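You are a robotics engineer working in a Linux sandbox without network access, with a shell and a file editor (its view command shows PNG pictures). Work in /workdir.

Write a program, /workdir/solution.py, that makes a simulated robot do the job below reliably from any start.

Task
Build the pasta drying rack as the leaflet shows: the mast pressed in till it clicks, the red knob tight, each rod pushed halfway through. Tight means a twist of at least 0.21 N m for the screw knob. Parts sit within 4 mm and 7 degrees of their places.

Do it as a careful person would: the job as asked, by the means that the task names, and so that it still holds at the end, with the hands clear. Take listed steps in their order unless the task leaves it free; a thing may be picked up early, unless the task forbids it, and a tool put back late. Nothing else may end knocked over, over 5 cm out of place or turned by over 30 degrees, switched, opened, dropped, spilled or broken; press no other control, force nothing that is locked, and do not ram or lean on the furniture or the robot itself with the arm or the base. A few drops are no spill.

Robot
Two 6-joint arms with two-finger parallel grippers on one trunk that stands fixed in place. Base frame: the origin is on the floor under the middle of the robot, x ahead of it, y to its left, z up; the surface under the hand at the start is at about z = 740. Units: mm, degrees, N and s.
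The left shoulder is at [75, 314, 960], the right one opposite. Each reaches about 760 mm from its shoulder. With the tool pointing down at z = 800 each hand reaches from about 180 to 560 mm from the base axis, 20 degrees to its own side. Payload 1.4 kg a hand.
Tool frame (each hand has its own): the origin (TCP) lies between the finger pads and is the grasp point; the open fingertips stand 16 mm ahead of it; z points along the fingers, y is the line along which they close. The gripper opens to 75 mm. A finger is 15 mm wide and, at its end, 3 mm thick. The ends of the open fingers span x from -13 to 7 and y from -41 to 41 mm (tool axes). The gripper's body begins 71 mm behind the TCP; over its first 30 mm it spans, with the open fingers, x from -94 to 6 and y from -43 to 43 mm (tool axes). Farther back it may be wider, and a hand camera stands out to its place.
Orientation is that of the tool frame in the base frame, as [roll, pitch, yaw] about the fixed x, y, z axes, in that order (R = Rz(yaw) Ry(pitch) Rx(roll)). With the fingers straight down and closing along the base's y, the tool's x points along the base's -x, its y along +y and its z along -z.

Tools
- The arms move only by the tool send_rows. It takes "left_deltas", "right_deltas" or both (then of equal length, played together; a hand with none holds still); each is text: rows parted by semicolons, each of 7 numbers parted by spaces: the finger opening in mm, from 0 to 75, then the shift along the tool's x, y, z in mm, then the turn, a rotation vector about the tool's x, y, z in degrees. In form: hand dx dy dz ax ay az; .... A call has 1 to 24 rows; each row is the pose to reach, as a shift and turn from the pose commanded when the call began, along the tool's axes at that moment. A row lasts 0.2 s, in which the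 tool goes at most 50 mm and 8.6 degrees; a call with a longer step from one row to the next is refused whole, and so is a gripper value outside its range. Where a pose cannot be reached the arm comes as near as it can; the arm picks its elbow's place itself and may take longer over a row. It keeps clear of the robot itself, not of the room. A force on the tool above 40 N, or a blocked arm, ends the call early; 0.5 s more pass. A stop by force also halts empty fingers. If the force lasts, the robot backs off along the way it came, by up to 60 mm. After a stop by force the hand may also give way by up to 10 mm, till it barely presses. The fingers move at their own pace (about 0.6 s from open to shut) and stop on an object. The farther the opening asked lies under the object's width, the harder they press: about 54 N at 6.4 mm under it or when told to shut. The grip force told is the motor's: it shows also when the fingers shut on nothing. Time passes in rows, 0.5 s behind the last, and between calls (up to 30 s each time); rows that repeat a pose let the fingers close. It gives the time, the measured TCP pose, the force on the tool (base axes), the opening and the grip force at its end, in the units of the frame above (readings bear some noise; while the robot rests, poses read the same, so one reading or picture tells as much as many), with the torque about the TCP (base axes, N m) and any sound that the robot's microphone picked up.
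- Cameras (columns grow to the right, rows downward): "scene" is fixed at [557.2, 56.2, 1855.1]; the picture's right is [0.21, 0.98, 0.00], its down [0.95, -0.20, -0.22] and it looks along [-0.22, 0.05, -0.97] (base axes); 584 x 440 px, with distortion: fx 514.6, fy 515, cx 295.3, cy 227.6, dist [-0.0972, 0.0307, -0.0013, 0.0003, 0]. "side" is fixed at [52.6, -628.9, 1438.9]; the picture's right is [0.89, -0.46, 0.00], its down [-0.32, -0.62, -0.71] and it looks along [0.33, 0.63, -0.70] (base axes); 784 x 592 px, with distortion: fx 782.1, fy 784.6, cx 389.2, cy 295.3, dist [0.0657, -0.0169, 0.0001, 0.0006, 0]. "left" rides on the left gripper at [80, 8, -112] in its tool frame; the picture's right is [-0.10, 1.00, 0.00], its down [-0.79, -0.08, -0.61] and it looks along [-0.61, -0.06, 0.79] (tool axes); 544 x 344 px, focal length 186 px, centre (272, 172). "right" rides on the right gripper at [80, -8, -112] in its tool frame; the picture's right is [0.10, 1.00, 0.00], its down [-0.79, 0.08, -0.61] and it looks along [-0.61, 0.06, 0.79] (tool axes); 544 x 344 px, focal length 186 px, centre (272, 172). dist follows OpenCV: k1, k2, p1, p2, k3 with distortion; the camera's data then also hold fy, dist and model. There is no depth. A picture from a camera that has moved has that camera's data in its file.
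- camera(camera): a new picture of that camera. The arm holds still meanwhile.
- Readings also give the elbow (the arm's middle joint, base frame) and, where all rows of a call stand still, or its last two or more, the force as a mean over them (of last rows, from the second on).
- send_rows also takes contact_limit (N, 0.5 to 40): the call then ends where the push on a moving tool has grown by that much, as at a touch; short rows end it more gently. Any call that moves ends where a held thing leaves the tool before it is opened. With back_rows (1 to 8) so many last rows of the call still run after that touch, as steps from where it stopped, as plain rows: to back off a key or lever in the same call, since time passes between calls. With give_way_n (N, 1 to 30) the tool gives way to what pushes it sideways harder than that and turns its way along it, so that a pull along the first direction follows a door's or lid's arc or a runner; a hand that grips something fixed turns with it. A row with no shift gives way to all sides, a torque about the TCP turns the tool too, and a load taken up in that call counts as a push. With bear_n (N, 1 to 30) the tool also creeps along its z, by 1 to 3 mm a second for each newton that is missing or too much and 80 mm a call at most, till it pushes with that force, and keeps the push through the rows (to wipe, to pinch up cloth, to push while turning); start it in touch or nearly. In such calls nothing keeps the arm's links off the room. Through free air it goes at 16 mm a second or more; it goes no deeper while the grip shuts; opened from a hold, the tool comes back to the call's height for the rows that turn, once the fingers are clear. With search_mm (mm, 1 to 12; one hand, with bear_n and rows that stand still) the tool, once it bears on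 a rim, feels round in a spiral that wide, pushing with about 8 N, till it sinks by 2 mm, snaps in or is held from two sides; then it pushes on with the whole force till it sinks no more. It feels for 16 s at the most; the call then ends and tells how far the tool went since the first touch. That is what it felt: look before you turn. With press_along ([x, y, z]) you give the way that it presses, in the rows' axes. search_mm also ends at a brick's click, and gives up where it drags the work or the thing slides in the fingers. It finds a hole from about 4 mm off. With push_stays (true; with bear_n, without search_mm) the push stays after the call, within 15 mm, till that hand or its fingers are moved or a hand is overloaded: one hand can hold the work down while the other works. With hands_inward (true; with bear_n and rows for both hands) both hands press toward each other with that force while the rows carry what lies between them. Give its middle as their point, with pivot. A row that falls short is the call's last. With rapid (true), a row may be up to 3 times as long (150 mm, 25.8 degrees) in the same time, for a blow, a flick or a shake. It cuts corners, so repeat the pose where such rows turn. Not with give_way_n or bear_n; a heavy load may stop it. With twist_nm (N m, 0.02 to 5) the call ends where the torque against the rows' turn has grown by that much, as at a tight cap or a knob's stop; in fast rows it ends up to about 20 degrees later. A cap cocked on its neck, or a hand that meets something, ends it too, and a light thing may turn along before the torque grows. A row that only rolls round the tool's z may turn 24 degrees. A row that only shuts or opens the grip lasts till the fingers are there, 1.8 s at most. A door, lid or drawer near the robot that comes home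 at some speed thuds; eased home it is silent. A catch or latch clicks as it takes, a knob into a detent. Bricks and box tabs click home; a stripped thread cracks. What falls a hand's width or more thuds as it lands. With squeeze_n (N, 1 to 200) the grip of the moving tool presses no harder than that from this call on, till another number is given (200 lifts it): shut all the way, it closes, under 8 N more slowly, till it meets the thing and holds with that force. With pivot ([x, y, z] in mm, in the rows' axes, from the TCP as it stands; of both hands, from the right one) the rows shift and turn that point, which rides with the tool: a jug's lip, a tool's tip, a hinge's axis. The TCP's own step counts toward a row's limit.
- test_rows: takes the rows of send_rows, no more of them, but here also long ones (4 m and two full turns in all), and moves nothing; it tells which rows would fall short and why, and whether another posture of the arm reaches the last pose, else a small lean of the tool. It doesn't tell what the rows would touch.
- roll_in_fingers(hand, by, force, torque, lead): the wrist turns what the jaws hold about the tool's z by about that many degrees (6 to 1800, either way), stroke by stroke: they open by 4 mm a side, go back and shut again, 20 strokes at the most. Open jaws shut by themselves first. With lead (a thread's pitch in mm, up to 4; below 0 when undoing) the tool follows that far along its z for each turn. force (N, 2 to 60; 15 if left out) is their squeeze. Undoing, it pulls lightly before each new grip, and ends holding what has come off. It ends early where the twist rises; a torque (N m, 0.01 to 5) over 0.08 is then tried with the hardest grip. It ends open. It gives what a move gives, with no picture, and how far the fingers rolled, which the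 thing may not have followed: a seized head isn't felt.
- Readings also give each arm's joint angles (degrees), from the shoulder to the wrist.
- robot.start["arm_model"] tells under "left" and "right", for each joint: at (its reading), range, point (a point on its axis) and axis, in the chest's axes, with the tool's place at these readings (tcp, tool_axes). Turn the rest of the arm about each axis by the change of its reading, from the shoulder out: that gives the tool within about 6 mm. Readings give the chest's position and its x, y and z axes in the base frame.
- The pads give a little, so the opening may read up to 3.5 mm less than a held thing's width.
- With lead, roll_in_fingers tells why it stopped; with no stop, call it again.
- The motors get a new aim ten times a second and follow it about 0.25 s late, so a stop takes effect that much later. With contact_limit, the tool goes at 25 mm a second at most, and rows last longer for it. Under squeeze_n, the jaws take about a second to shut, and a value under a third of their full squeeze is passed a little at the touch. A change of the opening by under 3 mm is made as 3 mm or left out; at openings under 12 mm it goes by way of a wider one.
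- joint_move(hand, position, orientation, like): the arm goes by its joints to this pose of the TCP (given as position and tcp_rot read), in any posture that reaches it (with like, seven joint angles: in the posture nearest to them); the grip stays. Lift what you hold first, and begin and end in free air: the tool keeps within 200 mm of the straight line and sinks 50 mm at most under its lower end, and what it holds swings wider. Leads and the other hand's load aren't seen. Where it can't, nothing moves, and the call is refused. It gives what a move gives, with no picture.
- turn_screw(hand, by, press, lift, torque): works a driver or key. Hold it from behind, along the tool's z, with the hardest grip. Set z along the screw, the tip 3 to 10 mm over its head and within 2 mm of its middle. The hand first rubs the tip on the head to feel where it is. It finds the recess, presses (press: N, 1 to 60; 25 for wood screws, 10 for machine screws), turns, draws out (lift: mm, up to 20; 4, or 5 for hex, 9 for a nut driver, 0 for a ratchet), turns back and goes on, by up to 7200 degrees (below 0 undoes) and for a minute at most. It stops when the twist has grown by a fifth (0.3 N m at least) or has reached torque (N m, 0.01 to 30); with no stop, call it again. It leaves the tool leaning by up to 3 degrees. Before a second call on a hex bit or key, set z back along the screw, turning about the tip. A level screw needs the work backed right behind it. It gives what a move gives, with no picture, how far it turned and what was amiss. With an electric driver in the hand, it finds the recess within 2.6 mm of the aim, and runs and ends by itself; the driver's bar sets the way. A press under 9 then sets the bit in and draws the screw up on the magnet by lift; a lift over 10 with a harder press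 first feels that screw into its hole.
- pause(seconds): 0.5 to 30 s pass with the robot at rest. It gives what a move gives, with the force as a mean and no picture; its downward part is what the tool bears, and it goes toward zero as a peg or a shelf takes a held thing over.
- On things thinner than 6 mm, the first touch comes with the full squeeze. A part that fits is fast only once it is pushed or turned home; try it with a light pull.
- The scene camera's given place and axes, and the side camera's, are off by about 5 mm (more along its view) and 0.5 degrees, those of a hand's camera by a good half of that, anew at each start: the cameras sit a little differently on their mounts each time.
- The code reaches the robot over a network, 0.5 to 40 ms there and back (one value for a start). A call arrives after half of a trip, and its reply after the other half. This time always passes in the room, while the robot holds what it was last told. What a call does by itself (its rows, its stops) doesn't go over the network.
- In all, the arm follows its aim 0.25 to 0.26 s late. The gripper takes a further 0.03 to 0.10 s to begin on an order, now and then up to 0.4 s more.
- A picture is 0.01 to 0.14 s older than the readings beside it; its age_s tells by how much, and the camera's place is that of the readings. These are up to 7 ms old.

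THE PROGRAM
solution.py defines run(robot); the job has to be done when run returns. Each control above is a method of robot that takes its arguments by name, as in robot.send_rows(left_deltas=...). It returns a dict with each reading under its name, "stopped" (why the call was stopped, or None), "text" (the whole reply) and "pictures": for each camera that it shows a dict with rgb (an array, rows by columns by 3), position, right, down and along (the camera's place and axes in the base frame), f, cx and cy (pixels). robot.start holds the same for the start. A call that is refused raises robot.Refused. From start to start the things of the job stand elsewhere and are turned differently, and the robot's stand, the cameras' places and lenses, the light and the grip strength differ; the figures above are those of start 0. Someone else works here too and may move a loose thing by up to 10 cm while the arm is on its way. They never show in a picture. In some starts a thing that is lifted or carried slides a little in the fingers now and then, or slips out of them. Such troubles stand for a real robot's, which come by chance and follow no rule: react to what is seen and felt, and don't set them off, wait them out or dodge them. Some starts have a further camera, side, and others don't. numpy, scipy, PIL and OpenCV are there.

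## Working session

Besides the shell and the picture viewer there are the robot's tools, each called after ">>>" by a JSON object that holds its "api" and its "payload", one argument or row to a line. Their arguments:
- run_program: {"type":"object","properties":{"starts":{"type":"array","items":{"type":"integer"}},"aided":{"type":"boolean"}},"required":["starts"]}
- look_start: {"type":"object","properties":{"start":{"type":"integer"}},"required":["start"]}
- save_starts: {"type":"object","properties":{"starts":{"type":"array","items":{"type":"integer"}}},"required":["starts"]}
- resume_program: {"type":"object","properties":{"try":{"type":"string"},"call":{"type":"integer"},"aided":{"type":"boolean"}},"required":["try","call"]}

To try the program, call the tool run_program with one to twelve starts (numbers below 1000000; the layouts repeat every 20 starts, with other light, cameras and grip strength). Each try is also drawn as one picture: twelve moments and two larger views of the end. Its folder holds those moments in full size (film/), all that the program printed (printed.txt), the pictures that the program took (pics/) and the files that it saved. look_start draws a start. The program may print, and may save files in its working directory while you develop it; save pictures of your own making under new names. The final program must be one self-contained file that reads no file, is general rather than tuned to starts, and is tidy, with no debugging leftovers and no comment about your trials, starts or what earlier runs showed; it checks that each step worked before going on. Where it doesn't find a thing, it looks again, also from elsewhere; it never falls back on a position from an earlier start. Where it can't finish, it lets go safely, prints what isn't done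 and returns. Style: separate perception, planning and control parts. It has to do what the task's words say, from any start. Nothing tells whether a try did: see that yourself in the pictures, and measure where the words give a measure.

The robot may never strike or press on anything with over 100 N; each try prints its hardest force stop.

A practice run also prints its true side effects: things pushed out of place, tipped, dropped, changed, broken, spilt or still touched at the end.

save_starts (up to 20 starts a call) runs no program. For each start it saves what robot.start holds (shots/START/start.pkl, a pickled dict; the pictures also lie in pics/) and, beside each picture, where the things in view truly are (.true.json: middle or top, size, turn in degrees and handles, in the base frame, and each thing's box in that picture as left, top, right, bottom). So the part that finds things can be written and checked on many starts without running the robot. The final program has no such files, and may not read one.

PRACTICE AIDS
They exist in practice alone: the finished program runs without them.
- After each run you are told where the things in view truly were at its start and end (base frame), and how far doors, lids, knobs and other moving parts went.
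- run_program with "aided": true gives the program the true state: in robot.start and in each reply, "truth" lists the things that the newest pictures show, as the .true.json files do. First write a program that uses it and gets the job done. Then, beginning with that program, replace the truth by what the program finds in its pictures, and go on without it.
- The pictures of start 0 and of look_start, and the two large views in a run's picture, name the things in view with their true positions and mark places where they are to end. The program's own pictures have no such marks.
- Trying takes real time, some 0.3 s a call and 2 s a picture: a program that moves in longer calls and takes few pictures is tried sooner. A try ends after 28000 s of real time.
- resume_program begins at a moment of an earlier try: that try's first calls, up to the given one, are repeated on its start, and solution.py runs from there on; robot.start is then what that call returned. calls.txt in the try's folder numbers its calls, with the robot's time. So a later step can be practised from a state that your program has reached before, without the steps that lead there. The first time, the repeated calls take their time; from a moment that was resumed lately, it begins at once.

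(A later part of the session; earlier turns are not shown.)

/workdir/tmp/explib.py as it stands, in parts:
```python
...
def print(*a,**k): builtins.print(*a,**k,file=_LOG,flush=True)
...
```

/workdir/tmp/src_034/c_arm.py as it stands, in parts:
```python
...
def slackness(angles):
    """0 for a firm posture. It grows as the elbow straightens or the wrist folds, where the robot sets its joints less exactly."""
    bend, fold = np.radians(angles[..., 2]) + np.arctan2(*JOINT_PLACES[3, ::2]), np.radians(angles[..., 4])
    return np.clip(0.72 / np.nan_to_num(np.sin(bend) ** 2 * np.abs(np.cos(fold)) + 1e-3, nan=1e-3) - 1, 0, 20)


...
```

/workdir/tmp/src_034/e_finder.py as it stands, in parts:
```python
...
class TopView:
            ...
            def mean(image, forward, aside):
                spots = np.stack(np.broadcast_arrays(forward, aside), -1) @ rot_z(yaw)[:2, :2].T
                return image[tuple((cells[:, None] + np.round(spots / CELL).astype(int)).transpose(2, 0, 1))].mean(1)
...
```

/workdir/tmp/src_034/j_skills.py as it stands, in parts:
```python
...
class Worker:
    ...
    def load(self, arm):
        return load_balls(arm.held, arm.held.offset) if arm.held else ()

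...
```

```bash
cd /workdir; for d in runs/034_start*; do echo "== $d"; grep -h "SETBACK\|stuck at\| rods \|unscrewed\|regrip" $d/log.txt | cut -c1-200; done
```

```text
== runs/034_start100
 586  936.5   stuck at 1.76 [5.31 -4.18 -0.00 0.85 1.88 -0.58]
 606  954.4   stuck at 1.16 [2.43 -1.56 -0.00 0.65 1.26 -0.45]
 620  967.0   stuck at 1.08 [2.87 -2.13 -0.00 0.48 1.65 -0.65]
 631  976.6   stuck at 1.24 [7.07 -4.18 -0.00 0.60 1.85 -0.62]
 650  995.0   stuck at -0.75 [5.33 -4.16 -0.00 0.83 1.84 -0.58]
 666 1008.2   stuck at -0.47 [5.73 -5.21 -0.00 1.00 1.89 -0.39]
 957 1363.2 rods [1.03 -0.31 0.73 -1.04 -0.60 -0.04]
 957 1363.2 DONE see that the rods are halfway through
== runs/034_start103
  64   91.6   stuck at -4.09 [1.79 0.24 0.00 -0.29 -0.71 0.79]
 179  245.9 SETBACK at 'put the spacer on': the spacer sticks on the mast  ['attempt', 'stack_up', 'mount', 'lower']
 691 1026.2   stuck at -0.58 [7.14 2.53 -0.00 0.05 1.69 0.50]
 818 1172.9 rods [-0.17 -0.88 -0.95 -1.43 2.12 1.30]
 818 1172.9 DONE see that the rods are halfway through
== runs/034_start104
 641 1112.3   unscrewed -136.07 
1102 1805.3 rods [0.64 -0.65 0.27 -0.53 1.39 -0.12]
1102 1805.3 DONE see that the rods are halfway through
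== runs/034_start107
 823 1264.7 rods [-0.41 -0.05 -0.80 0.32 -1.10 -0.17]
 823 1264.7 DONE see that the rods are halfway through
== runs/034_start86
 554  892.1 SETBACK at 'push rod 1 through the short block': the rod sits badly in the fingers  ['attempt', 'thread_rod', 'mount', 'approach']
 636 1020.5   stuck at -0.23 [1.77 -2.09 0.00 -0.79 -1.66 -0.12]
 649 1031.6   stuck at 0.06 [2.24 -2.38 0.00 -1.09 -1.73 -0.13]
 871 1295.3 rods [-0.36 1.26 -0.09 1.12 1.10 -0.92]
 871 1295.3 DONE see that the rods are halfway through
== runs/034_start89
 801 1210.6 rods [-1.03 0.67 0.26 0.39 -1.16 -0.17]
 801 1210.6 DONE see that the rods are halfway through
== runs/034_start90
  70  113.1   stuck at -1.34 [0.29 -2.92 0.00 -0.70 0.34 -0.24]
 669 1177.9   unscrewed -133.69 
1068 1793.1   stuck at -2.05 [3.69 0.30 -0.00 -0.36 0.82 -0.13]
1081 1802.7   stuck at -0.33 [6.98 -1.63 -0.00 -0.15 1.38 -0.35]
1161 1891.0 rods [0.82 0.16 2.95 0.62 -0.22 -0.04]
1161 1891.0 regrip right -5.05 [[0.51 0.55 -0.66]
1182 1916.5 rods [0.82 0.07 1.76 0.57 -0.24 -0.10]
1182 1916.5 DONE see that the rods are halfway through
== runs/034_start91
 133  197.0 SETBACK at 'put the short block on': the short block has been moved  ['attempt', 'stack_up', 'mount', 'fetch', 'take']
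 137  201.3 SETBACK at 'put the short block on': the short block has been moved  ['attempt', 'stack_up', 'mount', 'fetch', 'take']
 671 1044.2   stuck at -0.66 [7.95 -2.42 -0.00 -0.21 1.34 -0.36]
 684 1054.7   stuck at -0.28 [10.33 -4.30 -0.00 0.05 1.77 -0.31]
 900 1302.2 rods [0.15 0.74 0.06 0.89 -0.12 -0.11]
 900 1302.2 DONE see that the rods are halfway through
== runs/034_start92
 715 1189.5   unscrewed -134.85 
1188 1873.8 rods [0.76 -0.60 0.77 -0.98 0.38 0.69]
1188 1873.8 DONE see that the rods are halfway through
== runs/034_start95
  90  128.2   stuck at -0.59 [-1.53 1.73 0.00 0.23 0.63 -0.12]
 133  160.6   stuck at -3.65 [2.36 1.39 0.00 -0.26 -1.44 1.03]
 185  205.3 SETBACK at 'press the mast in': the mast doesn't click  ['attempt', 'raise_mast', 'mount', 'press']
 392  496.6 SETBACK at 'put the long block on': stopped in row 6 (left hand): the held thing left the tool; the commanded pose is now the measured one  ['attempt', 'stack_up', 'mount', 'fetch', 'take'
 817 1313.0   unscrewed -132.88 
1221 1909.9 rods [0.01 0.59 -1.41 -0.85 -1.24 -0.47]
1221 1909.9 DONE see that the rods are halfway through
== runs/034_start96
 461  788.7   stuck at -0.65 [3.64 -3.84 0.00 0.91 -2.08 -0.23]
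 484  807.0   stuck at -0.67 [6.26 -5.30 0.00 0.20 -1.97 -0.40]
 505  823.4   stuck at -1.25 [3.46 -5.87 0.00 0.38 -1.93 -0.09]
 520  836.1   stuck at -1.03 [6.92 -5.23 0.00 0.32 -2.02 -0.27]
 539  854.7   stuck at 0.07 [5.53 -5.59 0.00 0.60 -2.06 -0.22]
 554  868.9   stuck at -0.15 [5.75 -5.92 0.00 1.12 -1.95 -0.38]
 570  884.0   stuck at -0.30 [5.03 -4.67 0.00 0.22 -2.06 -0.53]
 585  897.5   stuck at -0.34 [2.82 -4.20 0.00 0.52 -2.11 -0.17]
 599  909.7   stuck at -0.31 [8.52 -5.75 0.00 0.70 -2.15 -0.33]
 603  915.6 SETBACK at 'push rod 1 through the short block': the rod doesn't go in  ['attempt', 'thread_rod', 'mount', 'enter']
 696 1026.7   stuck at -3.20 [2.13 -0.48 0.00 -0.75 -1.58 0.12]
 706 1036.1   stuck at -1.30 [2.02 -1.54 0.00 -0.61 -1.83 -0.21]
 929 1294.6 rods [-1.38 0.87 0.76 0.45 -0.71 -0.68]
 929 1294.6 DONE see that the rods are halfway through
== runs/034_start97
 799 1204.2 rods [1.65 -1.24 1.07 -0.00 -0.25 0.22]
 799 1204.2 DONE see that the rods are halfway through
```

View /workdir/runs/034_start90/film.png

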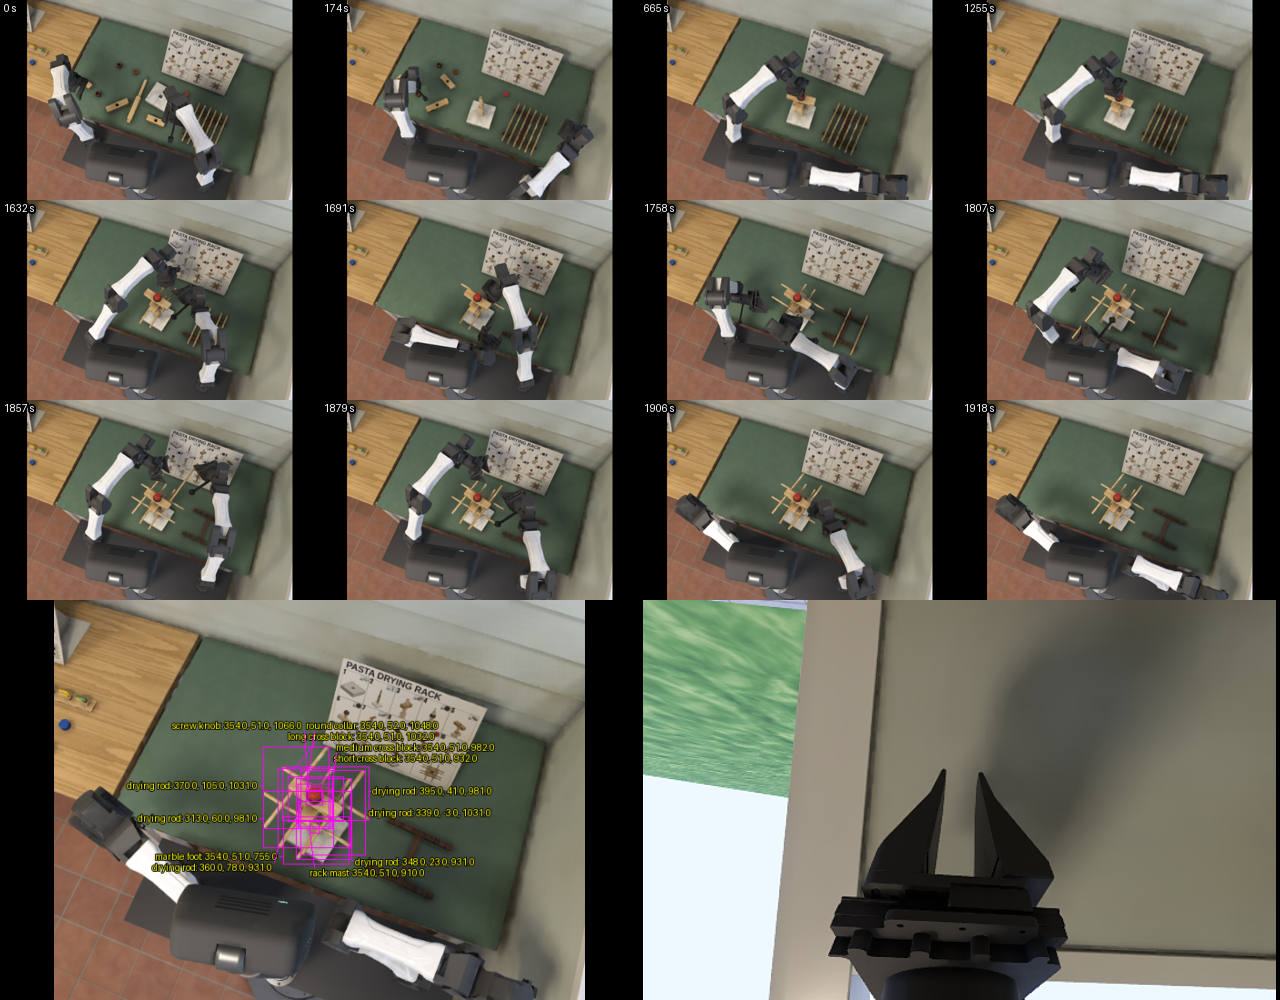

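```bash
cd /workdir; ls runs/034_start96 | head -40 | tr '\n' ' '; echo; cat tmp/f23.py | head -30; grep -v " pic \|STATE\|trials" runs/034_start96/log.txt | awk '$1>=440 && $1<=710' | cut -c1-150 | head -150
```

```text
calls.txt film film.png first.txt fit log.pkl log.txt pics printed.txt solution.py st state_step01.pkl state_step02.pkl state_step03.pkl state_step04.pkl state_step05.pkl state_step06.pkl state_step07.pkl state_step08.pkl state_step09.pkl state_step10.pkl state_step11.pkl state_step12.pkl state_step13.pkl state_step14.pkl state_step15.pkl state_step16.pkl state_step17.pkl state_step18.pkl state_step19.pkl traces.pkl 
from dev import *
Dev.pics=False; Dev.level=0
for s in map(int,sys.argv[1:] or range(60)):
    st,j,tr=shot(s); w=j.fitter; b=w.bench
    p=w.rig.picture('scene',st['pictures']['scene']); b.map_table(p); b.search(p)
    hid={t.kind:float(round(1-Edges(p,[t]).outline.sum()/max(1,Edges(p.bare(),[t]).outline.sum()),2)) for k,t in enumerate(tr) if not any(q.kind==t.kind and np.linalg.norm(q.middle-t.middle)<22 for q in b.parts) and p.project(t.middle[None])[1][0]}
    false=[(q.kind,q.middle) for q in b.parts if not any(q.kind==t.kind and np.linalg.norm(q.middle-t.middle)<25 for t in tr)]
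    f=[t for t in tr if t.kind=='foot']; col=''
    if f:
        u=p.project(place(f[0].pose,[(x,y,30) for x in (-40,40) for y in (-40,40)]))[0][None]; col=np.array([np.median(lookup(m,u)) for m in (p.red,p.yellow,p.light,p.likeness(MARBLE))])
    print(s,'MISS',{k:v for k,v in hid.items() if v<.15},'FALSE',false,'leaf',b.leaflet and b.leaflet.pose[:2,3].round(),'foot',col,flush=True)
 445  763.6 at grip [-1.41 -0.29 0.64 0.18 0.41 -0.26]
 446  764.8 grip width 8.70 10.00
 448  766.5 in hand [-0.92 -0.52 -3.48 -0.08 0.74 -0.16] [1.00 38.00]
 448  766.5 approach rod right -8.14 stop 0.00 [459.11 40.49 931.54] [0.31 0.95 0.00]
 449  772.1 doubts [0.76 0.87 1.40]
 453  777.6 in hand [-0.02 0.88 2.72 0.06 -0.45 0.20] [1.00 36.00 1.00 96.00 1.00 99.00]
 453  777.6   align True 29.32 [1.54 2.43 0.00 0.17 -1.10 0.02] [0.52 0.26]
 458  781.7   rack pushed? [184.70 174.79 174.63 174.76]
 458  781.7 in hand [-0.16 0.12 -0.35 0.02 0.07 0.04] [1.00 36.00 1.00 96.00 0.99 86.00]
 458  781.7   align True 3.54 [0.27 -0.59 0.00 0.77 1.09 -0.34] [0.55 0.22]
 459  785.6   push 0.0 N left 147.79 [2.92 -3.10 0.00 0.95 -0.74 -0.32] [-0.10 -2.33 1.35 -1.64 -0.02 0.66]
 460  787.1   push 0.0 N left 145.40 [4.30 -3.38 0.00 1.00 -1.33 -0.32] [0.52 -2.17 0.88 -1.38 -1.74 -0.11]
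 461  788.7   push 1.5 N left 147.35 [3.64 -3.84 0.00 0.91 -2.08 -0.23] [1.02 -2.34 1.31 -1.33 -3.54 -0.40]
 461  788.7   stuck at -0.65 [3.64 -3.84 0.00 0.91 -2.08 -0.23]
 466  791.3   rack pushed? [181.36 171.79 171.47 171.66]
 466  791.3 in hand [-0.28 0.39 -0.27 0.03 0.13 0.09] [1.00 36.00 1.00 96.00 1.00 86.00]
 466  791.3   align True 4.44 [-1.70 0.85 0.00 -0.23 0.33 0.10] [0.55 0.22]
 472  795.0 in hand [-0.01 -0.19 0.46 -0.02 -0.07 -0.05] [1.00 36.00 1.00 97.00 1.00 86.00]
 472  795.0   align True 3.56 [0.32 -0.80 0.00 -0.06 0.27 0.09] [0.53 0.20]
 480  799.7   rack pushed? [180.15 169.90 169.94 169.84]
 480  799.7 in hand [0.35 -0.09 0.38 -0.03 -0.06 -0.04] [1.00 36.00 1.00 98.00 1.00 86.00]
 480  799.7   align True 3.81 [0.76 -0.94 0.00 -0.01 0.12 0.09] [0.50 0.19]
 482  804.0   push 0.0 N left 146.99 [2.59 -5.16 0.00 0.69 -0.58 -0.36] [0.40 -2.38 1.28 -1.42 0.08 -0.29]
 483  805.5   push 0.0 N left 147.28 [5.74 -5.19 0.00 0.67 -2.08 -0.14] [0.67 -2.30 0.80 -0.70 -2.09 0.47]
 484  807.0   push 1.5 N left 147.33 [6.26 -5.30 0.00 0.20 -1.97 -0.40] [0.99 -2.00 -0.51 0.38 -3.79 0.07]
 484  807.0   stuck at -0.67 [6.26 -5.30 0.00 0.20 -1.97 -0.40]
 489  809.7 in hand [-0.73 -0.23 -2.85 0.04 0.60 -0.04] [1.00 36.00 1.00 96.00 0.99 86.00]
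 489  809.7   align True 2.83 [-0.52 1.56 0.00 -0.02 0.53 0.00] [0.55 0.22]
 497  814.1 in hand [0.41 0.16 -0.72 0.05 -0.05 0.06] [1.00 36.00 0.99 96.00 1.00 86.00]
 497  814.1   align True 1.50 [-0.20 -1.20 0.00 0.15 0.33 -0.07] [0.53 0.20]
 503  820.3   push 0.0 N left 147.31 [-0.31 -4.31 0.00 0.93 -0.29 -0.34] [0.30 -2.35 1.22 -1.45 0.56 0.23]
 504  821.8   push 0.0 N left 146.86 [4.35 -6.09 0.00 0.60 -1.82 -0.34] [0.72 -2.25 0.80 -1.03 -0.75 0.35]
 505  823.4   push 1.5 N left 146.75 [5.06 -5.88 0.00 0.38 -1.93 -0.09] [1.10 -2.29 0.98 -0.53 -3.54 0.67]
 505  823.4   stuck at -1.25 [3.46 -5.87 0.00 0.38 -1.93 -0.09]
 510  826.2 in hand [-0.86 -0.22 -2.30 -0.02 0.66 -0.06] [1.00 36.00 1.00 96.00 0.99 86.00]
 510  826.2   align True 3.34 [-3.26 2.96 0.00 0.18 0.63 -0.03] [0.54 0.22]
 516  829.7 in hand [0.21 0.10 0.86 0.01 -0.13 0.02] [1.00 36.00 1.00 96.00 1.00 86.00]
 516  829.7   align True 4.02 [1.01 -0.04 0.00 0.59 -0.37 0.21] [0.50 0.20]
 518  833.0   push 0.0 N left 147.43 [1.91 -5.80 0.00 0.62 -0.82 -0.29] [0.56 -2.29 0.93 -1.01 -0.00 -0.27]
 519  834.5   push 0.0 N left 146.95 [4.26 -5.49 0.00 0.77 -1.75 -0.15] [0.71 -2.42 0.97 -0.77 -1.98 0.42]
 520  836.1   push 1.5 N left 146.97 [5.32 -5.21 0.00 0.32 -2.02 -0.27] [1.10 -2.00 0.82 -0.04 -3.74 -0.11]
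 520  836.1   stuck at -1.03 [6.92 -5.23 0.00 0.32 -2.02 -0.27]
 522  838.7 doubts [0.73 0.81 1.31]
 526  841.8 in hand [-1.42 0.18 -3.15 0.02 0.83 0.04] [1.00 36.00 0.99 95.00 1.00 86.00]
 526  841.8   align True 3.81 [-3.28 0.59 0.00 -0.21 0.94 0.30] [0.54 0.23]
 531  844.4   rack pushed? [174.01 163.51 163.51 163.50]
 531  844.4 in hand [-0.59 0.15 -0.95 0.05 0.22 0.06] [1.00 35.00 1.00 95.00 1.00 86.00]
 531  844.4   align True 3.86 [-0.92 0.23 0.00 -0.26 0.93 0.27] [0.52 0.22]
 537  851.6   push 0.0 N left 148.22 [2.79 -6.05 0.00 0.50 -0.75 -0.24] [0.45 -2.37 1.11 -1.05 -0.28 -0.29]
 538  853.2   push 0.0 N left 147.95 [4.86 -5.54 0.00 0.50 -1.90 -0.14] [0.69 -2.27 0.85 -0.77 -2.18 0.57]
 539  854.7   push 1.5 N left 148.07 [5.53 -5.59 0.00 0.60 -2.06 -0.22] [1.08 -2.21 0.91 0.87 -3.85 -0.08]
 539  854.7   stuck at 0.07 [5.53 -5.59 0.00 0.60 -2.06 -0.22]
 544  857.4   rack pushed? [175.39 165.44 165.09 165.50]
 544  857.4 in hand [-0.13 -0.42 -1.18 -0.05 0.34 -0.13] [1.00 36.00 1.00 95.00 0.99 86.00]
 544  857.4   align True 3.05 [-1.39 1.79 0.00 0.10 0.30 0.09] [0.54 0.22]
 551  862.5   rack pushed? [174.21 165.03 165.09 164.78]
 551  862.5 in hand [-0.24 0.16 0.13 0.01 0.04 0.03] [1.00 36.00 1.00 96.00 1.00 86.00]
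 551  862.5   align True 3.93 [0.59 -0.56 0.00 0.34 -0.29 0.04] [0.54 0.21]
 552  865.8   push 0.0 N left 147.77 [1.81 -4.60 0.00 0.22 -0.72 -0.17] [0.54 -2.08 0.78 -1.05 -0.65 -0.23]
 553  867.4   push 0.0 N left 147.70 [4.90 -4.53 0.00 0.54 -1.87 -0.06] [0.68 -2.26 0.80 -0.85 -2.14 0.43]
 554  868.9   push 1.5 N left 147.85 [5.78 -4.32 0.00 1.12 -1.95 -0.38] [1.03 -2.27 0.99 0.84 -3.77 -0.42]
 554  868.9   stuck at -0.15 [5.75 -5.92 0.00 1.12 -1.95 -0.38]
 559  871.5   rack pushed? [171.62 161.63 162.07 161.64]
 559  871.5 in hand [-0.83 -0.26 -3.81 -0.03 0.89 -0.08] [1.00 36.00 1.00 95.00 1.00 86.00]
 559  871.5   align True 3.35 [-3.79 0.74 0.00 0.55 0.77 -0.22] [0.53 0.21]
 565  875.7   rack pushed? [174.17 163.79 163.73 163.94]
 565  875.7 in hand [-0.62 0.11 -1.09 0.01 0.36 0.02] [1.00 36.00 1.00 96.00 1.00 86.00]
 565  875.7   align True 4.22 [-1.29 -0.08 0.00 -0.74 0.82 0.26] [0.52 0.21]
 568  880.9   push 0.0 N left 148.13 [2.97 -6.30 0.00 0.34 -0.98 -0.11] [0.45 -2.38 1.05 -1.04 -0.09 -0.01]
 569  882.5   push 0.0 N left 147.60 [4.30 -6.26 0.00 -0.09 -1.70 0.13] [0.61 -2.39 1.07 -0.47 -1.91 0.01]
 570  884.0   push 1.5 N left 147.70 [5.00 -6.27 0.00 0.22 -2.06 -0.53] [1.06 -1.89 0.76 0.95 -3.68 0.09]
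 570  884.0   stuck at -0.30 [5.03 -4.67 0.00 0.22 -2.06 -0.53]
 575  886.6 in hand [-0.32 0.18 -1.13 0.06 0.26 0.04] [1.00 36.00 0.99 95.00 1.00 86.00]
 575  886.6   align True 4.46 [2.26 1.92 0.00 0.37 0.08 -0.04] [0.53 0.21]
 582  890.8   rack pushed? [173.47 163.85 163.56 163.81]
 582  890.8 in hand [0.12 0.02 -0.10 0.02 -0.04 0.01] [1.00 36.00 1.00 95.00 1.00 86.00]
 582  890.8   align True 2.35 [0.16 -0.05 0.00 0.83 0.31 -0.24] [0.52 0.20]
 583  894.4   push 0.0 N left 147.77 [3.17 -5.37 0.00 0.16 -1.23 -0.04] [0.25 -2.19 0.98 -0.80 -0.45 -0.41]
 584  896.0   push 0.0 N left 147.59 [5.44 -4.94 0.00 0.40 -2.06 -0.18] [0.61 -2.02 0.69 -1.03 -2.17 0.15]
 585  897.5   push 1.5 N left 147.66 [6.02 -4.25 0.00 0.52 -2.11 -0.17] [0.98 -2.00 -0.09 1.12 -3.78 0.71]
 585  897.5   stuck at -0.34 [2.82 -4.20 0.00 0.52 -2.11 -0.17]
 590  900.1   rack pushed? [175.95 165.99 165.97 165.97]
 590  900.1 in hand [-1.00 -0.11 -2.06 -0.00 0.52 -0.04] [1.00 36.00 1.00 95.00 1.00 86.00]
 590  900.1   align True 4.12 [-5.60 2.80 0.00 0.41 0.48 -0.08] [0.53 0.21]
 596  904.2 in hand [-0.04 0.18 -0.16 0.05 0.14 0.04] [1.00 36.00 1.00 95.00 1.00 86.00]
 596  904.2   align True 3.70 [0.25 -0.04 0.00 0.18 -0.29 0.29] [0.49 0.20]
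 597  906.7   push 0.0 N left 147.98 [1.85 -5.83 0.00 0.76 -0.86 -0.14] [0.55 -2.43 1.16 -1.08 -0.30 -0.61]
 598  908.2   push 0.0 N left 147.67 [3.91 -6.24 0.00 -0.03 -1.75 -0.11] [0.70 -2.23 1.15 -0.85 -1.83 -0.29]
 599  909.7   push 1.5 N left 147.69 [5.32 -5.69 0.00 0.70 -2.15 -0.33] [1.07 -2.06 0.82 0.99 -3.73 0.69]
 599  909.7   stuck at -0.31 [8.52 -5.75 0.00 0.70 -2.15 -0.33]
 603  915.6 SETBACK at 'push rod 1 through the short block': the rod doesn't go in  ['attempt', 'thread_rod', 'mount', 'enter']
 605  917.1 approach rod right -12.20 stop 0.00 [456.94 40.82 932.12] [0.38 0.93 0.01]
 606  921.9 doubts [0.72 0.82 1.28]
 611  929.1 in hand [-0.32 0.08 -3.82 0.02 0.61 0.03] [1.00 36.00 0.98 98.00 1.00 94.00]
 611  929.1   align True 23.48 [-2.56 0.03 0.00 -0.31 0.74 0.19] [0.50 0.22]
 618  934.6 in hand [-0.06 -0.09 0.10 -0.05 0.14 -0.03] [1.00 36.00 0.99 100.00 1.00 86.00]
 618  934.6   align True 3.66 [-0.20 -0.43 0.00 -0.48 0.28 1.60] [0.50 0.21]
 619  937.7   push 0.0 N left 145.60 [0.17 -1.18 0.00 0.26 -0.11 0.25] [0.43 -2.53 1.05 1.40 0.60 -0.80]
 620  939.2   push 0.0 N left 144.78 [3.62 -0.10 0.00 0.11 -1.51 0.15] [0.63 -2.23 1.06 -0.98 -0.38 -0.57]
 621  940.8   push 1.5 N left 132.78 [1.19 -0.60 0.00 0.30 0.99 0.09] [0.24 -2.15 0.89 -0.88 -1.59 -0.66]
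 622  943.1   push 0.0 N left 113.92 [1.05 0.01 0.00 0.42 -0.25 -0.06] [0.39 -2.07 0.87 -1.33 0.13 -0.48]
 623  945.0   push 0.0 N left 95.69 [1.59 0.29 0.00 0.51 -0.39 -0.10] [0.41 -1.97 0.93 -1.45 0.29 -0.51]
 624  947.0   push 0.0 N left 77.21 [2.27 0.05 0.00 0.41 -0.54 0.09] [0.37 -1.95 0.73 -0.91 0.09 -0.73]
 625  948.9   push 0.0 N left 71.42 [8.23 0.74 0.00 0.14 -3.38 0.11] [1.03 -1.86 1.15 -1.26 -1.78 -0.53]
 626  950.6   push 1.5 N left 67.35 [9.42 0.89 0.00 -0.84 -3.76 0.35] [1.48 -1.54 1.39 -0.82 -4.89 -0.25]
 627  952.4   push 2.2 N left 62.32 [9.50 2.02 0.00 -1.17 -3.69 0.81] [1.62 -1.44 1.32 -0.00 -5.91 0.45]
 632  955.0 in hand [-2.36 -0.94 -6.10 -0.07 1.55 -0.21] [1.00 36.00 0.94 82.00 0.97 74.00]
 633  958.1   push 0.0 N left 52.30 [0.13 0.97 0.00 0.87 -0.42 0.11] [0.35 -1.92 0.82 -1.04 0.11 0.11]
 634  959.9   push 0.0 N left 51.44 [11.67 0.35 0.00 -0.13 -4.38 0.36] [1.14 -2.03 1.59 -0.95 -2.60 -0.58]
 635  961.8   push 1.5 N left 48.98 [12.46 0.29 0.00 -0.64 -4.43 0.28] [1.37 -1.51 1.33 -0.84 -5.68 -0.28]
 636  963.7   push 2.2 N left 46.20 [12.40 0.62 0.00 -0.92 -4.28 0.57] [1.54 -1.58 1.55 -0.41 -6.58 0.61]
 641  966.6 in hand [-2.71 0.30 -4.90 0.03 1.37 0.05] [1.00 37.00 0.88 82.00 0.99 74.00]
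 642  969.8   push 0.0 N left 44.16 [4.46 1.21 0.00 0.55 -2.60 0.06] [0.90 -1.69 1.06 -1.35 -1.21 0.18]
 643  971.5   push 0.8 N left 40.18 [5.80 0.66 0.00 -0.70 -3.38 0.30] [1.64 -1.44 1.37 -0.90 -3.50 -0.20]
 644  973.3   push 2.2 N left 34.61 [5.45 1.47 0.00 -1.28 -3.22 0.68] [1.97 -1.17 1.28 -0.13 -5.03 0.68]
 649  975.9 in hand [1.05 -0.12 1.94 -0.09 -0.60 0.00] [1.00 37.00 0.84 82.00 0.97 74.00]
 650  978.8   push 0.0 N left 18.74 [0.33 1.35 0.00 0.62 -0.26 0.36] [0.50 -1.68 0.56 -0.40 0.41 -0.33]
 651  980.4   push 0.0 N left 14.54 [3.36 1.14 0.00 0.40 -1.60 0.12] [0.79 -1.42 0.63 -0.94 -0.39 -0.80]
 652  981.9   push 0.0 N left 8.86 [0.04 0.71 0.00 0.33 -0.13 0.06] [0.49 -1.38 -0.66 0.52 -0.72 -0.72]
 655  981.9 in hand [-0.50 0.61 0.09 0.10 0.09 0.09] [0.00 0.00 0.76 82.00 0.99 75.00]
 655  981.9   rod at 8.50 [-1.37 0.75 0.00 0.66 0.52 -0.07]
 659  984.8 in hand [-0.26 0.01 -0.26 -0.01 0.23 -0.00] [0.00 0.00 0.71 84.00 0.99 76.00]
 659  984.8   rod at 1.59 [0.57 -0.35 0.00 0.21 -0.17 -0.06]
 663  987.3 in hand [0.30 -0.15 -0.30 -0.04 -0.00 -0.06] [0.00 0.00 0.72 82.00 0.97 75.00]
 663  987.3   rod at -0.65 [0.23 -0.67 -0.00 0.05 -0.10 0.03]
 669  992.2 released rod -1.31 [-0.17 -0.73 -0.00 -0.04 -0.10 -0.00] [1.00 15.00 0.77 92.00 0.99 85.00]
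 669  992.2 DONE push rod 1 through the short block
 669  992.2 take rod right -6.84 [-7.14 -0.00 183.29] [0.43 0.23 -0.87]
 675 1002.0 at grip [-0.52 1.15 -0.32 -0.40 -0.10 -0.03]
 676 1003.2 grip width 8.40 10.00
 678 1004.9 in hand [-0.33 -0.20 -0.43 -0.01 -0.04 -0.04] [1.00 42.00]
 678 1004.9 approach rod right -2.12 stop 0.00 [404.59 -15.55 933.85] [0.55 0.80 -0.23]
 679 1009.7 doubts [0.62 0.78 0.98]
 683 1013.8 in hand [-2.96 0.29 1.59 0.02 0.17 0.08] [1.00 45.00 1.00 94.00 0.98 99.00]
 683 1013.8   align True 29.77 [-0.85 -0.08 0.00 0.11 0.04 -0.22] [0.39 0.26]
 691 1019.6 in hand [0.35 -0.04 -0.56 -0.02 0.02 0.01] [1.00 45.00 1.00 101.00 1.00 86.00]
 691 1019.6   align True 3.03 [-0.24 -0.63 0.00 0.05 0.36 0.26] [0.36 0.24]
 694 1023.8   push 0.0 N left 146.05 [0.67 0.48 0.00 -0.04 -0.36 0.11] [0.38 -1.77 0.71 -0.83 0.25 -0.57]
 695 1025.1   push 0.0 N left 145.55 [1.61 0.62 0.00 -1.22 -1.65 0.24] [0.64 -1.69 1.02 0.09 -1.33 -0.43]
 696 1026.7   push 1.5 N left 144.80 [2.13 -0.48 0.00 -0.75 -1.58 0.12] [0.96 0.88 1.26 2.59 -3.03 0.19]
 696 1026.7   stuck at -3.20 [2.13 -0.48 0.00 -0.75 -1.58 0.12]
 701 1029.2 in hand [-0.46 0.02 -1.18 -0.02 0.48 0.01] [1.00 45.00 1.00 101.00 0.95 86.00]
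 701 1029.2   align True 1.92 [-0.68 0.59 0.00 -0.03 0.44 -0.00] [0.37 0.24]
 704 1033.2   push 0.0 N left 147.26 [0.70 -2.02 0.00 0.01 -0.68 -0.21] [0.28 -1.96 0.88 -0.97 0.12 0.59]
 705 1034.5   push 0.0 N left 146.71 [1.40 -1.71 0.00 -1.36 -1.64 0.21] [0.71 -1.83 0.86 0.55 -1.49 0.73]
 706 1036.1   push 1.5 N left 146.70 [2.02 -1.54 0.00 -0.61 -1.83 -0.21] [1.05 -1.75 1.20 2.39 -3.27 0.76]
 706 1036.1   stuck at -1.30 [2.02 -1.54 0.00 -0.61 -1.83 -0.21]
```

```bash
cd /workdir; grep -n "def trace" -A12 harness.py; grep -n "class Joint" -A48 src/g_grasps.py; grep -n "JOINT_FRICTION\|LOAD_FRICTION\|JOINT_STIFFNESS" src/c_arm.py; grep -n "def slackness" -A10 src/*.py
```

```text
22:def trace(arm, start, wanted, free):
23-    _Dev.traces.append((_Dev.n, arm.side, start, wanted, arm.hand.motors, arm.aim, arm.ways, free, arm.held and arm.held.kind, arm.carrying(arm.hand.angles)))
24-class _Robot:
25-    def __init__(s, robot): s.r = robot; s.start = robot.start; s.Refused = robot.Refused
26-    def __getattr__(s, name):
27-        def call(**k):
28-            o = getattr(s.r, name)(**k); _Dev.n += 1; _Dev.t = o.get('t', _Dev.t); pickle.dump((name, k, o), _Dev.calls); _Dev.first = _Dev.first or _Dev.n
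29-            if o.get('stopped') or 'short' in o['text']: note('!!', ' | '.join(l for l in o['text'].split('\n') if 'stop' in l or 'short' in l))
30-            for l in o['text'].split('\n'):
31-                if any(w in l for w in ('sound', 'heard', 'click', 'thud', 'crack')): note('SOUND', l, [k for k in o if not k.startswith(('left', 'right', 'chest'))])
32-            return o
33-        return call
34-_picture = Rig.picture
382:class Joint:
383-    """A part's straight way home, which rides on the base part. Places on it are told by the way that is left.
384-
385-    The way may be laid aside, along the part's x and y, to feel for the hole.
386-    """
387-
388-    def __init__(self, part, socket, plan):
389-        poses = socket.local[plan.variant]
390-        self.part, self.base, self.depth, self.start = part, socket.base, socket.depth, poses[0]
391-        self.aside = np.zeros(2)
392-        span = (poses[-1] - poses[0])[:3, 3]
393-        self.length, self.local_way = np.linalg.norm(span), unit(span)
394-        self.stop = (poses[-1] - poses[plan.reached - 1])[:3, 3] @ self.local_way
395-        self.nose = EZ * part.shape.size[2] * (self.start[:3, 2] @ span > 0)
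396-
397-    @property
398-    def way(self):
399-        return self.base.pose[:3, :3] @ self.local_way
400-
401-    @property
402-    def sideways(self):
403-        return abs(self.way[2]) < 0.5
404-
405-    def pose(self, left):
406-        return self.base.pose @ shift(*self.local_way * (self.length - left)) @ self.start @ shift(*self.aside, 0)
407-
408-    def tool(self, left):
409-        return self.pose(left) @ inverse(self.part.offset)
410-
411-    @property
412-    def tip(self):
413-        """The nose in the tool frame."""
414-        return place(self.part.offset, self.nose)
415-
416-    @property
417-    def left(self):
418-        return (place(self.pose(0), self.nose) - place(self.part.pose, self.nose)) @ self.way
419-
420-    @property
421-    def miss(self):
422-        """How the part's nose lies off the way, along and about the part's axes."""
423-        return difference(inverse(self.pose(self.left) @ shift(*self.nose)) @ self.part.pose @ shift(*self.nose), shift())
424-
425-
426-def swept(body, end):
427-    """The body at places all along its way to the end."""
428-    return [body.at(blend(body.pose, end, share)) for share in np.linspace(0, 1, 12)]
429-
430-
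12:JOINT_STIFFNESS = np.radians([80, 80, 80, 10, 10, 10])
13:JOINT_FRICTION = np.array([0.45, 0.55, 0.55, 0.65, 0.65, 0.6])
14:LOAD_FRICTION = np.array([0.0, 0.06, 0.04, 0.15, 0.3, 0.0])
src/c_arm.py:63:def slackness(angles):
src/c_arm.py-64-    """0 for a firm posture. It grows as the elbow straightens or the wrist folds, where the robot sets its joints less exactly."""
src/c_arm.py-65-    bend, fold = np.radians(angles[..., 2]) + np.arctan2(*JOINT_PLACES[3, ::2]), np.radians(angles[..., 4])
src/c_arm.py-66-    return np.clip(0.72 / np.nan_to_num(np.sin(bend) ** 2 * np.abs(np.cos(fold)) + 1e-3, nan=1e-3) - 1, 0, 20)
src/c_arm.py-67-
src/c_arm.py-68-
src/c_arm.py-69-def weight_torques(angles):
src/c_arm.py-70-    """About what torque (N m) the arm's own weight puts on each joint."""
src/c_arm.py-71-    poses = links(angles)
src/c_arm.py-72-    points, axes = joint_lines(poses)
src/c_arm.py-73-    torques = np.zeros(np.shape(angles))
```

```bash
cd /workdir; cat > tmp/r1.py <<'EOF'
import pickle,sys,numpy as np
np.set_printoptions(precision=2,suppress=True,linewidth=200,floatmode='fixed')
T=pickle.load(open(sys.argv[1]+'/traces.pkl','rb')); a,b=map(int,sys.argv[2:4])
first=True
for n,side,start,wanted,motors,aim,ways,free,held,carry in T:
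    if a<=n<=b and held:
        if first: print(motors); first=False
        print(n,'F' if free else ' ','want',wanted-start,'err',motors-wanted,'lag',aim-motors)
EOF
python3 tmp/r1.py runs/034_start96 453 505; echo; python3 tmp/r1.py runs/034_start96 611 621
```

```text
[ 17.22  74.71  53.74 -39.58 -54.76  89.81]
454 F want [ 0.93 -6.82 14.68 -7.91 -0.17 -0.10] err [-0.02  0.92 -0.35  0.31  0.11 -0.19] lag [ 0.42 -2.44  1.07 -1.20  0.57 -0.27]
455 F want [ 0.32 -0.00 -1.70  0.99 -0.75  0.00] err [ 0.05  0.02  0.23  0.28  0.09 -0.02] lag [ 0.36 -0.10 -1.08  0.55 -0.70  0.14]
459   want [-0.09 -3.53  7.07 -4.42  1.02  0.08] err [-0.34  0.84 -0.62  0.75  0.69  0.02] lag [-0.10 -2.33  1.35 -1.64 -0.02  0.66]
460   want [ 0.16 -1.79  2.61 -1.81 -0.56 -0.02] err [-0.10  0.69 -0.15  0.49  1.12  0.05] lag [ 0.52 -2.17  0.88 -1.38 -1.74 -0.11]
461   want [ 0.59 -1.23  1.49 -1.14 -2.68 -0.05] err [-0.61  0.87 -0.58  0.44  2.92  0.12] lag [ 1.02 -2.34  1.31 -1.33 -3.54 -0.40]
463   want [-0.13  2.63 -7.07  3.48 -2.03 -0.12] err [-0.17 -0.05 -0.03 -0.19 -0.19 -0.06] lag [-0.27  1.38 -0.81  1.02 -0.43 -0.41]
467 F want [ 0.16  0.00  0.33 -0.00  0.25  0.00] err [ 0.16  0.03 -0.04  0.02  0.19  0.10] lag [ 0.26 -0.10  0.78 -0.05  0.48  0.01]
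468 F want [ 0.17  0.00  0.00 -0.27  0.00  0.00] err [ 0.04 -0.02 -0.01 -0.04  0.10 -0.01] lag [ 0.38 -0.06 -0.04 -0.85 -0.08  0.13]
469 F want [ 0.00  0.00  0.00  0.00 -0.13  0.00] err [-0.07  0.02 -0.00 -0.00  0.01 -0.00] lag [ 0.06 -0.09 -0.05 -0.03 -0.63  0.12]
473 F want [ 0.00 -0.00 -0.00  0.50 -0.00  0.00] err [-0.04  0.01  0.01 -0.49  0.03  0.03] lag [ 0.03 -0.08 -0.06  1.32 -0.01  0.08]
474 F want [ 0.00 -0.00 -0.00  0.46 -0.00  0.00] err [-0.03  0.01 -0.00 -0.46  0.04 -0.00] lag [ 0.02 -0.08 -0.05  1.29 -0.02  0.12]
475 F want [ 0.00 -0.00 -0.00  0.51 -0.00  0.00] err [ 0.00  0.00  0.00 -0.51  0.00  0.00] lag [-0.01 -0.07 -0.05  1.34  0.02  0.12]
476 F want [ 0.00 -0.00 -0.00  0.51 -0.00  0.00] err [ 0.00  0.00  0.00 -0.51  0.00  0.00] lag [-0.01 -0.07 -0.05  1.34  0.02  0.12]
477 F want [ 0.00 -0.00 -0.00  0.51 -0.00  0.00] err [ 0.00  0.00  0.00 -0.51  0.00  0.00] lag [-0.01 -0.07 -0.05  1.34  0.02  0.12]
481 F want [ 0.00  0.00  0.00  0.59 -0.19  0.00] err [-0.02 -0.06 -0.00  0.17  0.04 -0.03] lag [ 0.01 -0.01 -0.04  0.66 -0.67  0.14]
482   want [ 0.16 -2.26  4.57 -2.82  0.40 -0.13] err [ 0.02  0.91 -0.54  0.53  0.59 -0.18] lag [ 0.40 -2.38  1.28 -1.42  0.08 -0.29]
483   want [ 0.15 -2.05  2.92 -1.78 -0.42  0.18] err [-0.25  0.84 -0.06 -0.19  1.46  0.24] lag [ 0.67 -2.30  0.80 -0.70 -2.09  0.47]
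484   want [ 0.65 -0.74  0.03  0.25 -3.38 -0.13] err [-0.57  0.54 -0.32  0.45  3.16 -0.55] lag [ 0.99 -2.00 -0.51  0.38 -3.79  0.07]
486   want [-0.14  2.42 -6.29  2.94 -2.18  0.61] err [-0.19 -0.48  0.78 -0.32  0.16  0.04] lag [-0.26  1.81 -1.61  1.15 -0.79  0.67]
490 F want [ 0.00  0.00  0.36 -0.44  0.21  0.00] err [ 0.09  0.01  0.04  0.45  0.11 -0.02] lag [-0.10 -0.08  0.70 -1.34  0.56  0.14]
491 F want [-0.16 -0.00 -0.00 -0.27  0.20  0.00] err [ 0.02 -0.02  0.50  0.25 -0.04  0.01] lag [-0.47 -0.05 -0.54 -1.14  0.70  0.10]
492 F want [ 0.00 -0.00 -0.50 -0.35  0.00  0.00] err [ 0.08 -0.02  0.28 -0.24 -0.06  0.03] lag [-0.09 -0.05 -1.11 -0.65  0.08  0.08]
493 F want [ 0.00 -0.00 -0.32  0.00  0.00  0.00] err [ 0.02  0.01  0.26 -0.07 -0.01  0.00] lag [-0.03 -0.08 -1.08  0.04  0.03  0.11]
494 F want [ 0.00 -0.00 -0.00  0.53 -0.00  0.00] err [ 0.04  0.01 -0.01 -0.46  0.02 -0.03] lag [-0.05 -0.08 -0.04  1.29 -0.00  0.14]
498 F want [ 0.00 -0.00 -0.48  0.00  0.00  0.00] err [-0.00 -0.05  0.50 -0.02 -0.00 -0.03] lag [-0.01 -0.02 -1.32 -0.01  0.02  0.14]
499 F want [ 0.00 -0.00 -0.44  0.00  0.00  0.00] err [-0.00 -0.00  0.43  0.00  0.01  0.00] lag [-0.01 -0.07 -1.26 -0.04  0.01  0.11]
500 F want [ 0.00 -0.00 -0.41  0.00  0.00  0.00] err [-0.01 -0.01  0.39  0.01  0.01  0.01] lag [ 0.00 -0.06 -1.22 -0.04  0.01  0.11]
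501 F want [ 0.00 -0.00 -0.35  0.00  0.00  0.00] err [ 0.04  0.02  0.28  0.02 -0.03  0.02] lag [-0.05 -0.08 -1.10 -0.05  0.05  0.10]
502 F want [-0.18 -0.00 -0.00  0.39  0.25  0.00] err [-0.04  0.08 -0.32 -0.40  0.05  0.00] lag [-0.41 -0.15  0.28  1.23  0.62  0.11]
503   want [ 0.26 -1.66  3.52 -1.64  0.12  0.02] err [ 0.12  0.89 -0.48  0.55  0.11  0.00] lag [ 0.30 -2.35  1.22 -1.45  0.56  0.23]
504   want [ 0.35 -2.13  3.07 -1.92  0.07  0.00] err [-0.30  0.80 -0.07  0.14  1.30 -0.21] lag [ 0.72 -2.25  0.80 -1.03 -0.75  0.35]
505   want [ 0.71 -0.88  0.41 -0.27 -3.03  0.22] err [-0.67  0.84 -0.24 -0.36  2.91  0.04] lag [ 1.10 -2.29  0.98 -0.53 -3.54  0.67]

[ 17.69  70.12  63.46 -45.27 -48.43  89.83]
612 F want [ 0.70 -5.54 11.70 -5.67  1.42 -0.15] err [ 0.02  0.75  0.17  0.00  0.16 -0.20] lag [ 0.41 -2.16  0.70 -1.15  0.61 -0.30]
613 F want [ 0.33  0.00 -0.00 -2.31  0.01  1.93] err [ 0.03  0.08  0.03  0.46 -0.05 -0.08] lag [ 0.38 -0.50 -0.07 -1.60  0.08  0.78]
614 F want [ 0.00 -0.00 -0.41 -0.22  0.00  0.00] err [-0.07  0.02  0.23 -0.54 -0.02  0.35] lag [ 0.04 -0.42 -1.04 -0.83  0.05 -0.13]
615 F want [ 0.00 -0.00  0.00 -0.55  0.16  0.00] err [-0.04 -0.02 -0.02 -0.18 -0.06  0.04] lag [ 0.01 -0.38 -0.12 -0.97  0.71  0.17]
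619   want [ 0.19 -2.84  4.25  1.18  0.41 -2.06] err [-0.03  0.56 -0.33 -0.45  0.07  0.47] lag [ 0.43 -2.53  1.05  1.40  0.60 -0.80]
620   want [ 0.27 -1.82  3.05 -1.00  0.15 -0.49] err [-0.24  0.30 -0.34 -0.09  1.05  0.23] lag [ 0.63 -2.23  1.06 -0.98 -0.38 -0.57]
621   want [ 0.67 -0.44  0.83 -0.13 -2.77 -0.23] err [ 0.16  0.24 -0.17 -0.19  1.00  0.31] lag [ 0.24 -2.15  0.89 -0.88 -1.59 -0.66]
```

```bash
cd /workdir; cat > tmp/r2.py <<'EOF'
from dev import *
import re
rows=[]
for d in sorted(glob.glob('runs/034_*')+glob.glob('runs/028_*')):
    T={t[0]:t for t in pickle.load(open(d+'/traces.pkl','rb'))}
    cur=None
    for l in open(d+'/log.txt'):
        m=re.match(r'\s*(\d+)\s+([\d.]+) (.*)',l)
        if not m: continue
        n,txt=int(m[1]),m[3]
        if txt.startswith('approach'):
            cur=dict(d=d[5:],n=n,kind=txt.split()[1],stuck=0,first=None,txt=txt); rows.append(cur)
        elif cur and txt.strip().startswith('push 0.0') and cur['first'] is None and n in T:
            cur['first']=T[n]; v=re.findall(r'\[([^\]]*)\]',txt)[0]; cur['miss']=np.array(v.split(),float)
        elif cur and 'stuck at' in txt: cur['stuck']+=1
np.set_printoptions(precision=1,suppress=True,linewidth=200,floatmode='fixed')
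R=[r for r in rows if r['first'] is not None]
for r in R: r['sl']=float(slackness(r['first'][4]))
for kind in ('rod','other'):
  for lo,hi in ((0,.01),(.01,.5),(.5,1),(1,1.5),(1.5,3),(3,30)):
    S=[r for r in R if (r['kind']=='rod')==(kind=='rod') and lo<=r['sl']<hi]
    if S: print(kind,lo,hi,len(S),'stuck mean %.2f'%np.mean([r['stuck'] for r in S]),'any %.2f'%np.mean([r['stuck']>0 for r in S]),'miss',np.mean([np.abs(r['miss'][:2]) for r in S],0))
for r in R:
    if r['stuck']>=2: print(r['d'],r['n'],r['kind'],r['stuck'],'sl %.1f'%r['sl'],r['first'][4],r['miss'][:2],r['first'][4]-r['first'][3],r['txt'][8:26])
EOF
./py tmp/r2.py; grep -n "def through_block" -A16 src/g_grasps.py; grep -n "^class Socket" -A10 src/g_grasps.py
```

```text
rod 0 0.01 79 stuck mean 0.09 any 0.05 miss [0.7 0.7]
rod 0.01 0.5 50 stuck mean 0.34 any 0.08 miss [0.7 0.7]
rod 0.5 1 11 stuck mean 0.55 any 0.09 miss [0.7 0.9]
rod 1 1.5 3 stuck mean 3.00 any 0.33 miss [2.5 1.6]
rod 1.5 3 3 stuck mean 1.33 any 0.33 miss [1.6 2.2]
other 0 0.01 78 stuck mean 0.00 any 0.00 miss [0.6 0.6]
other 0.01 0.5 100 stuck mean 0.02 any 0.02 miss [0.6 0.6]
other 0.5 1 10 stuck mean 0.10 any 0.10 miss [0.8 1.1]
other 1 1.5 1 stuck mean 0.00 any 0.00 miss [1.9 0.4]
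other 1.5 3 5 stuck mean 0.40 any 0.20 miss [0.7 0.8]
028_start78 477 rod 4 sl 2.3 [ 13.5  74.3  55.6 -40.7 -60.7  93.7] [3.2 5.2] [-0.1  0.7 -0.2  0.3  0.7 -0.4]  rod right -12.38 
028_start88 685 rod 5 sl 0.1 [79.6 16.9 72.2 70.2 22.3 84.2] [1.1 0.6] [ 0.0 -0.0 -0.1  0.3 -0.2  0.0]  rod right -2.99 s
028_start88 799 rod 9 sl 0.1 [ 12.8  37.4  83.4 -17.9 -40.6  74.1] [ 1.3 -2.5] [-0.2  0.3  0.0 -1.0  0.5 -0.0]  rod right -0.59 s
034_start100 554 rod 6 sl 0.8 [ -8.8  52.6  75.6 -10.0  59.1 -57.1] [ 1.0 -1.6] [ 0.2  0.0 -0.5 -0.6 -0.4  0.0]  rod left -4.25 st
034_start86 621 rod 2 sl 0.0 [ 18.9  49.8  86.2 -31.7 -38.1  71.9] [ 1.1 -3.0] [-0.1  0.4 -0.2 -0.3  0.7 -0.3]  rod right -2.93 s
034_start90 1052 rod 2 sl 0.0 [ 82.5   1.2 118.2   1.6   9.8 -85.0] [ 1.6 -0.8] [ 0.3  0.2  0.3 -0.3  0.0 -0.3]  rod right -1.34 s
034_start91 656 rod 2 sl 0.1 [ 64.1 -21.9 139.5  27.4   3.5  64.2] [ 2.0 -3.7] [ 0.2 -0.4  0.7  0.2  0.1  0.1]  rod right -0.85 s
034_start95 44 mast 2 sl 2.6 [37.6 54.5 56.2 63.4 64.1 82.7] [0.0 2.3] [ 0.1 -0.7  0.8 -0.9 -0.1 -0.5]  mast right -11.96
034_start96 448 rod 9 sl 1.4 [ 17.2  72.0  58.7 -42.0 -53.7  89.9] [ 2.9 -3.1] [-0.3  0.8 -0.6  0.8  0.7  0.0]  rod right -8.14 s
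034_start96 678 rod 2 sl 0.0 [ 15.7  40.3 102.8 -37.5 -37.6  70.8] [0.7 0.5] [ 0.0 -0.1  0.2 -0.4  0.3  0.1]  rod right -2.12 s
374:def through_block(block, end, touch):
375-    """A rod goes halfway through the hole, from either side, either end first and rolled any way."""
376-    ways = np.array([-ROD_LENGTH - 18 - 25, -ROD_LENGTH - 10, -0.75 * ROD_LENGTH, -ROD_LENGTH / 2])
377-    poses = [[rod_hole(block, end) @ rot_x(side) @ rot_z(roll) @ shift(0, 0, way) @ flip for way in ways]
378-             for side in (0, 180) for roll in range(0, 360, 15) for flip in (shift(), flipped("rod"))]
379-    return Socket(block, ROD_LENGTH / 2 + 18, poses, touch)
380-
381-
382-class Joint:
383-    """A part's straight way home, which rides on the base part. Places on it are told by the way that is left.
384-
385-    The way may be laid aside, along the part's x and y, to feel for the hole.
386-    """
387-
388-    def __init__(self, part, socket, plan):
389-        poses = socket.local[plan.variant]
390-        self.part, self.base, self.depth, self.start = part, socket.base, socket.depth, poses[0]
324:class Socket(Destination):
325-    """A destination on or in a base part, which the part first meets this deep before it is home."""
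326-
327-    def __init__(self, base, depth, poses, touch, least=None):
328-        super().__init__(poses, touch, least, base=base)
329-        self.depth = depth
330-
331-    def ease(self, hand, angles):
332-        return -4 * slackness(angles[:, 1])
333-
334-
```

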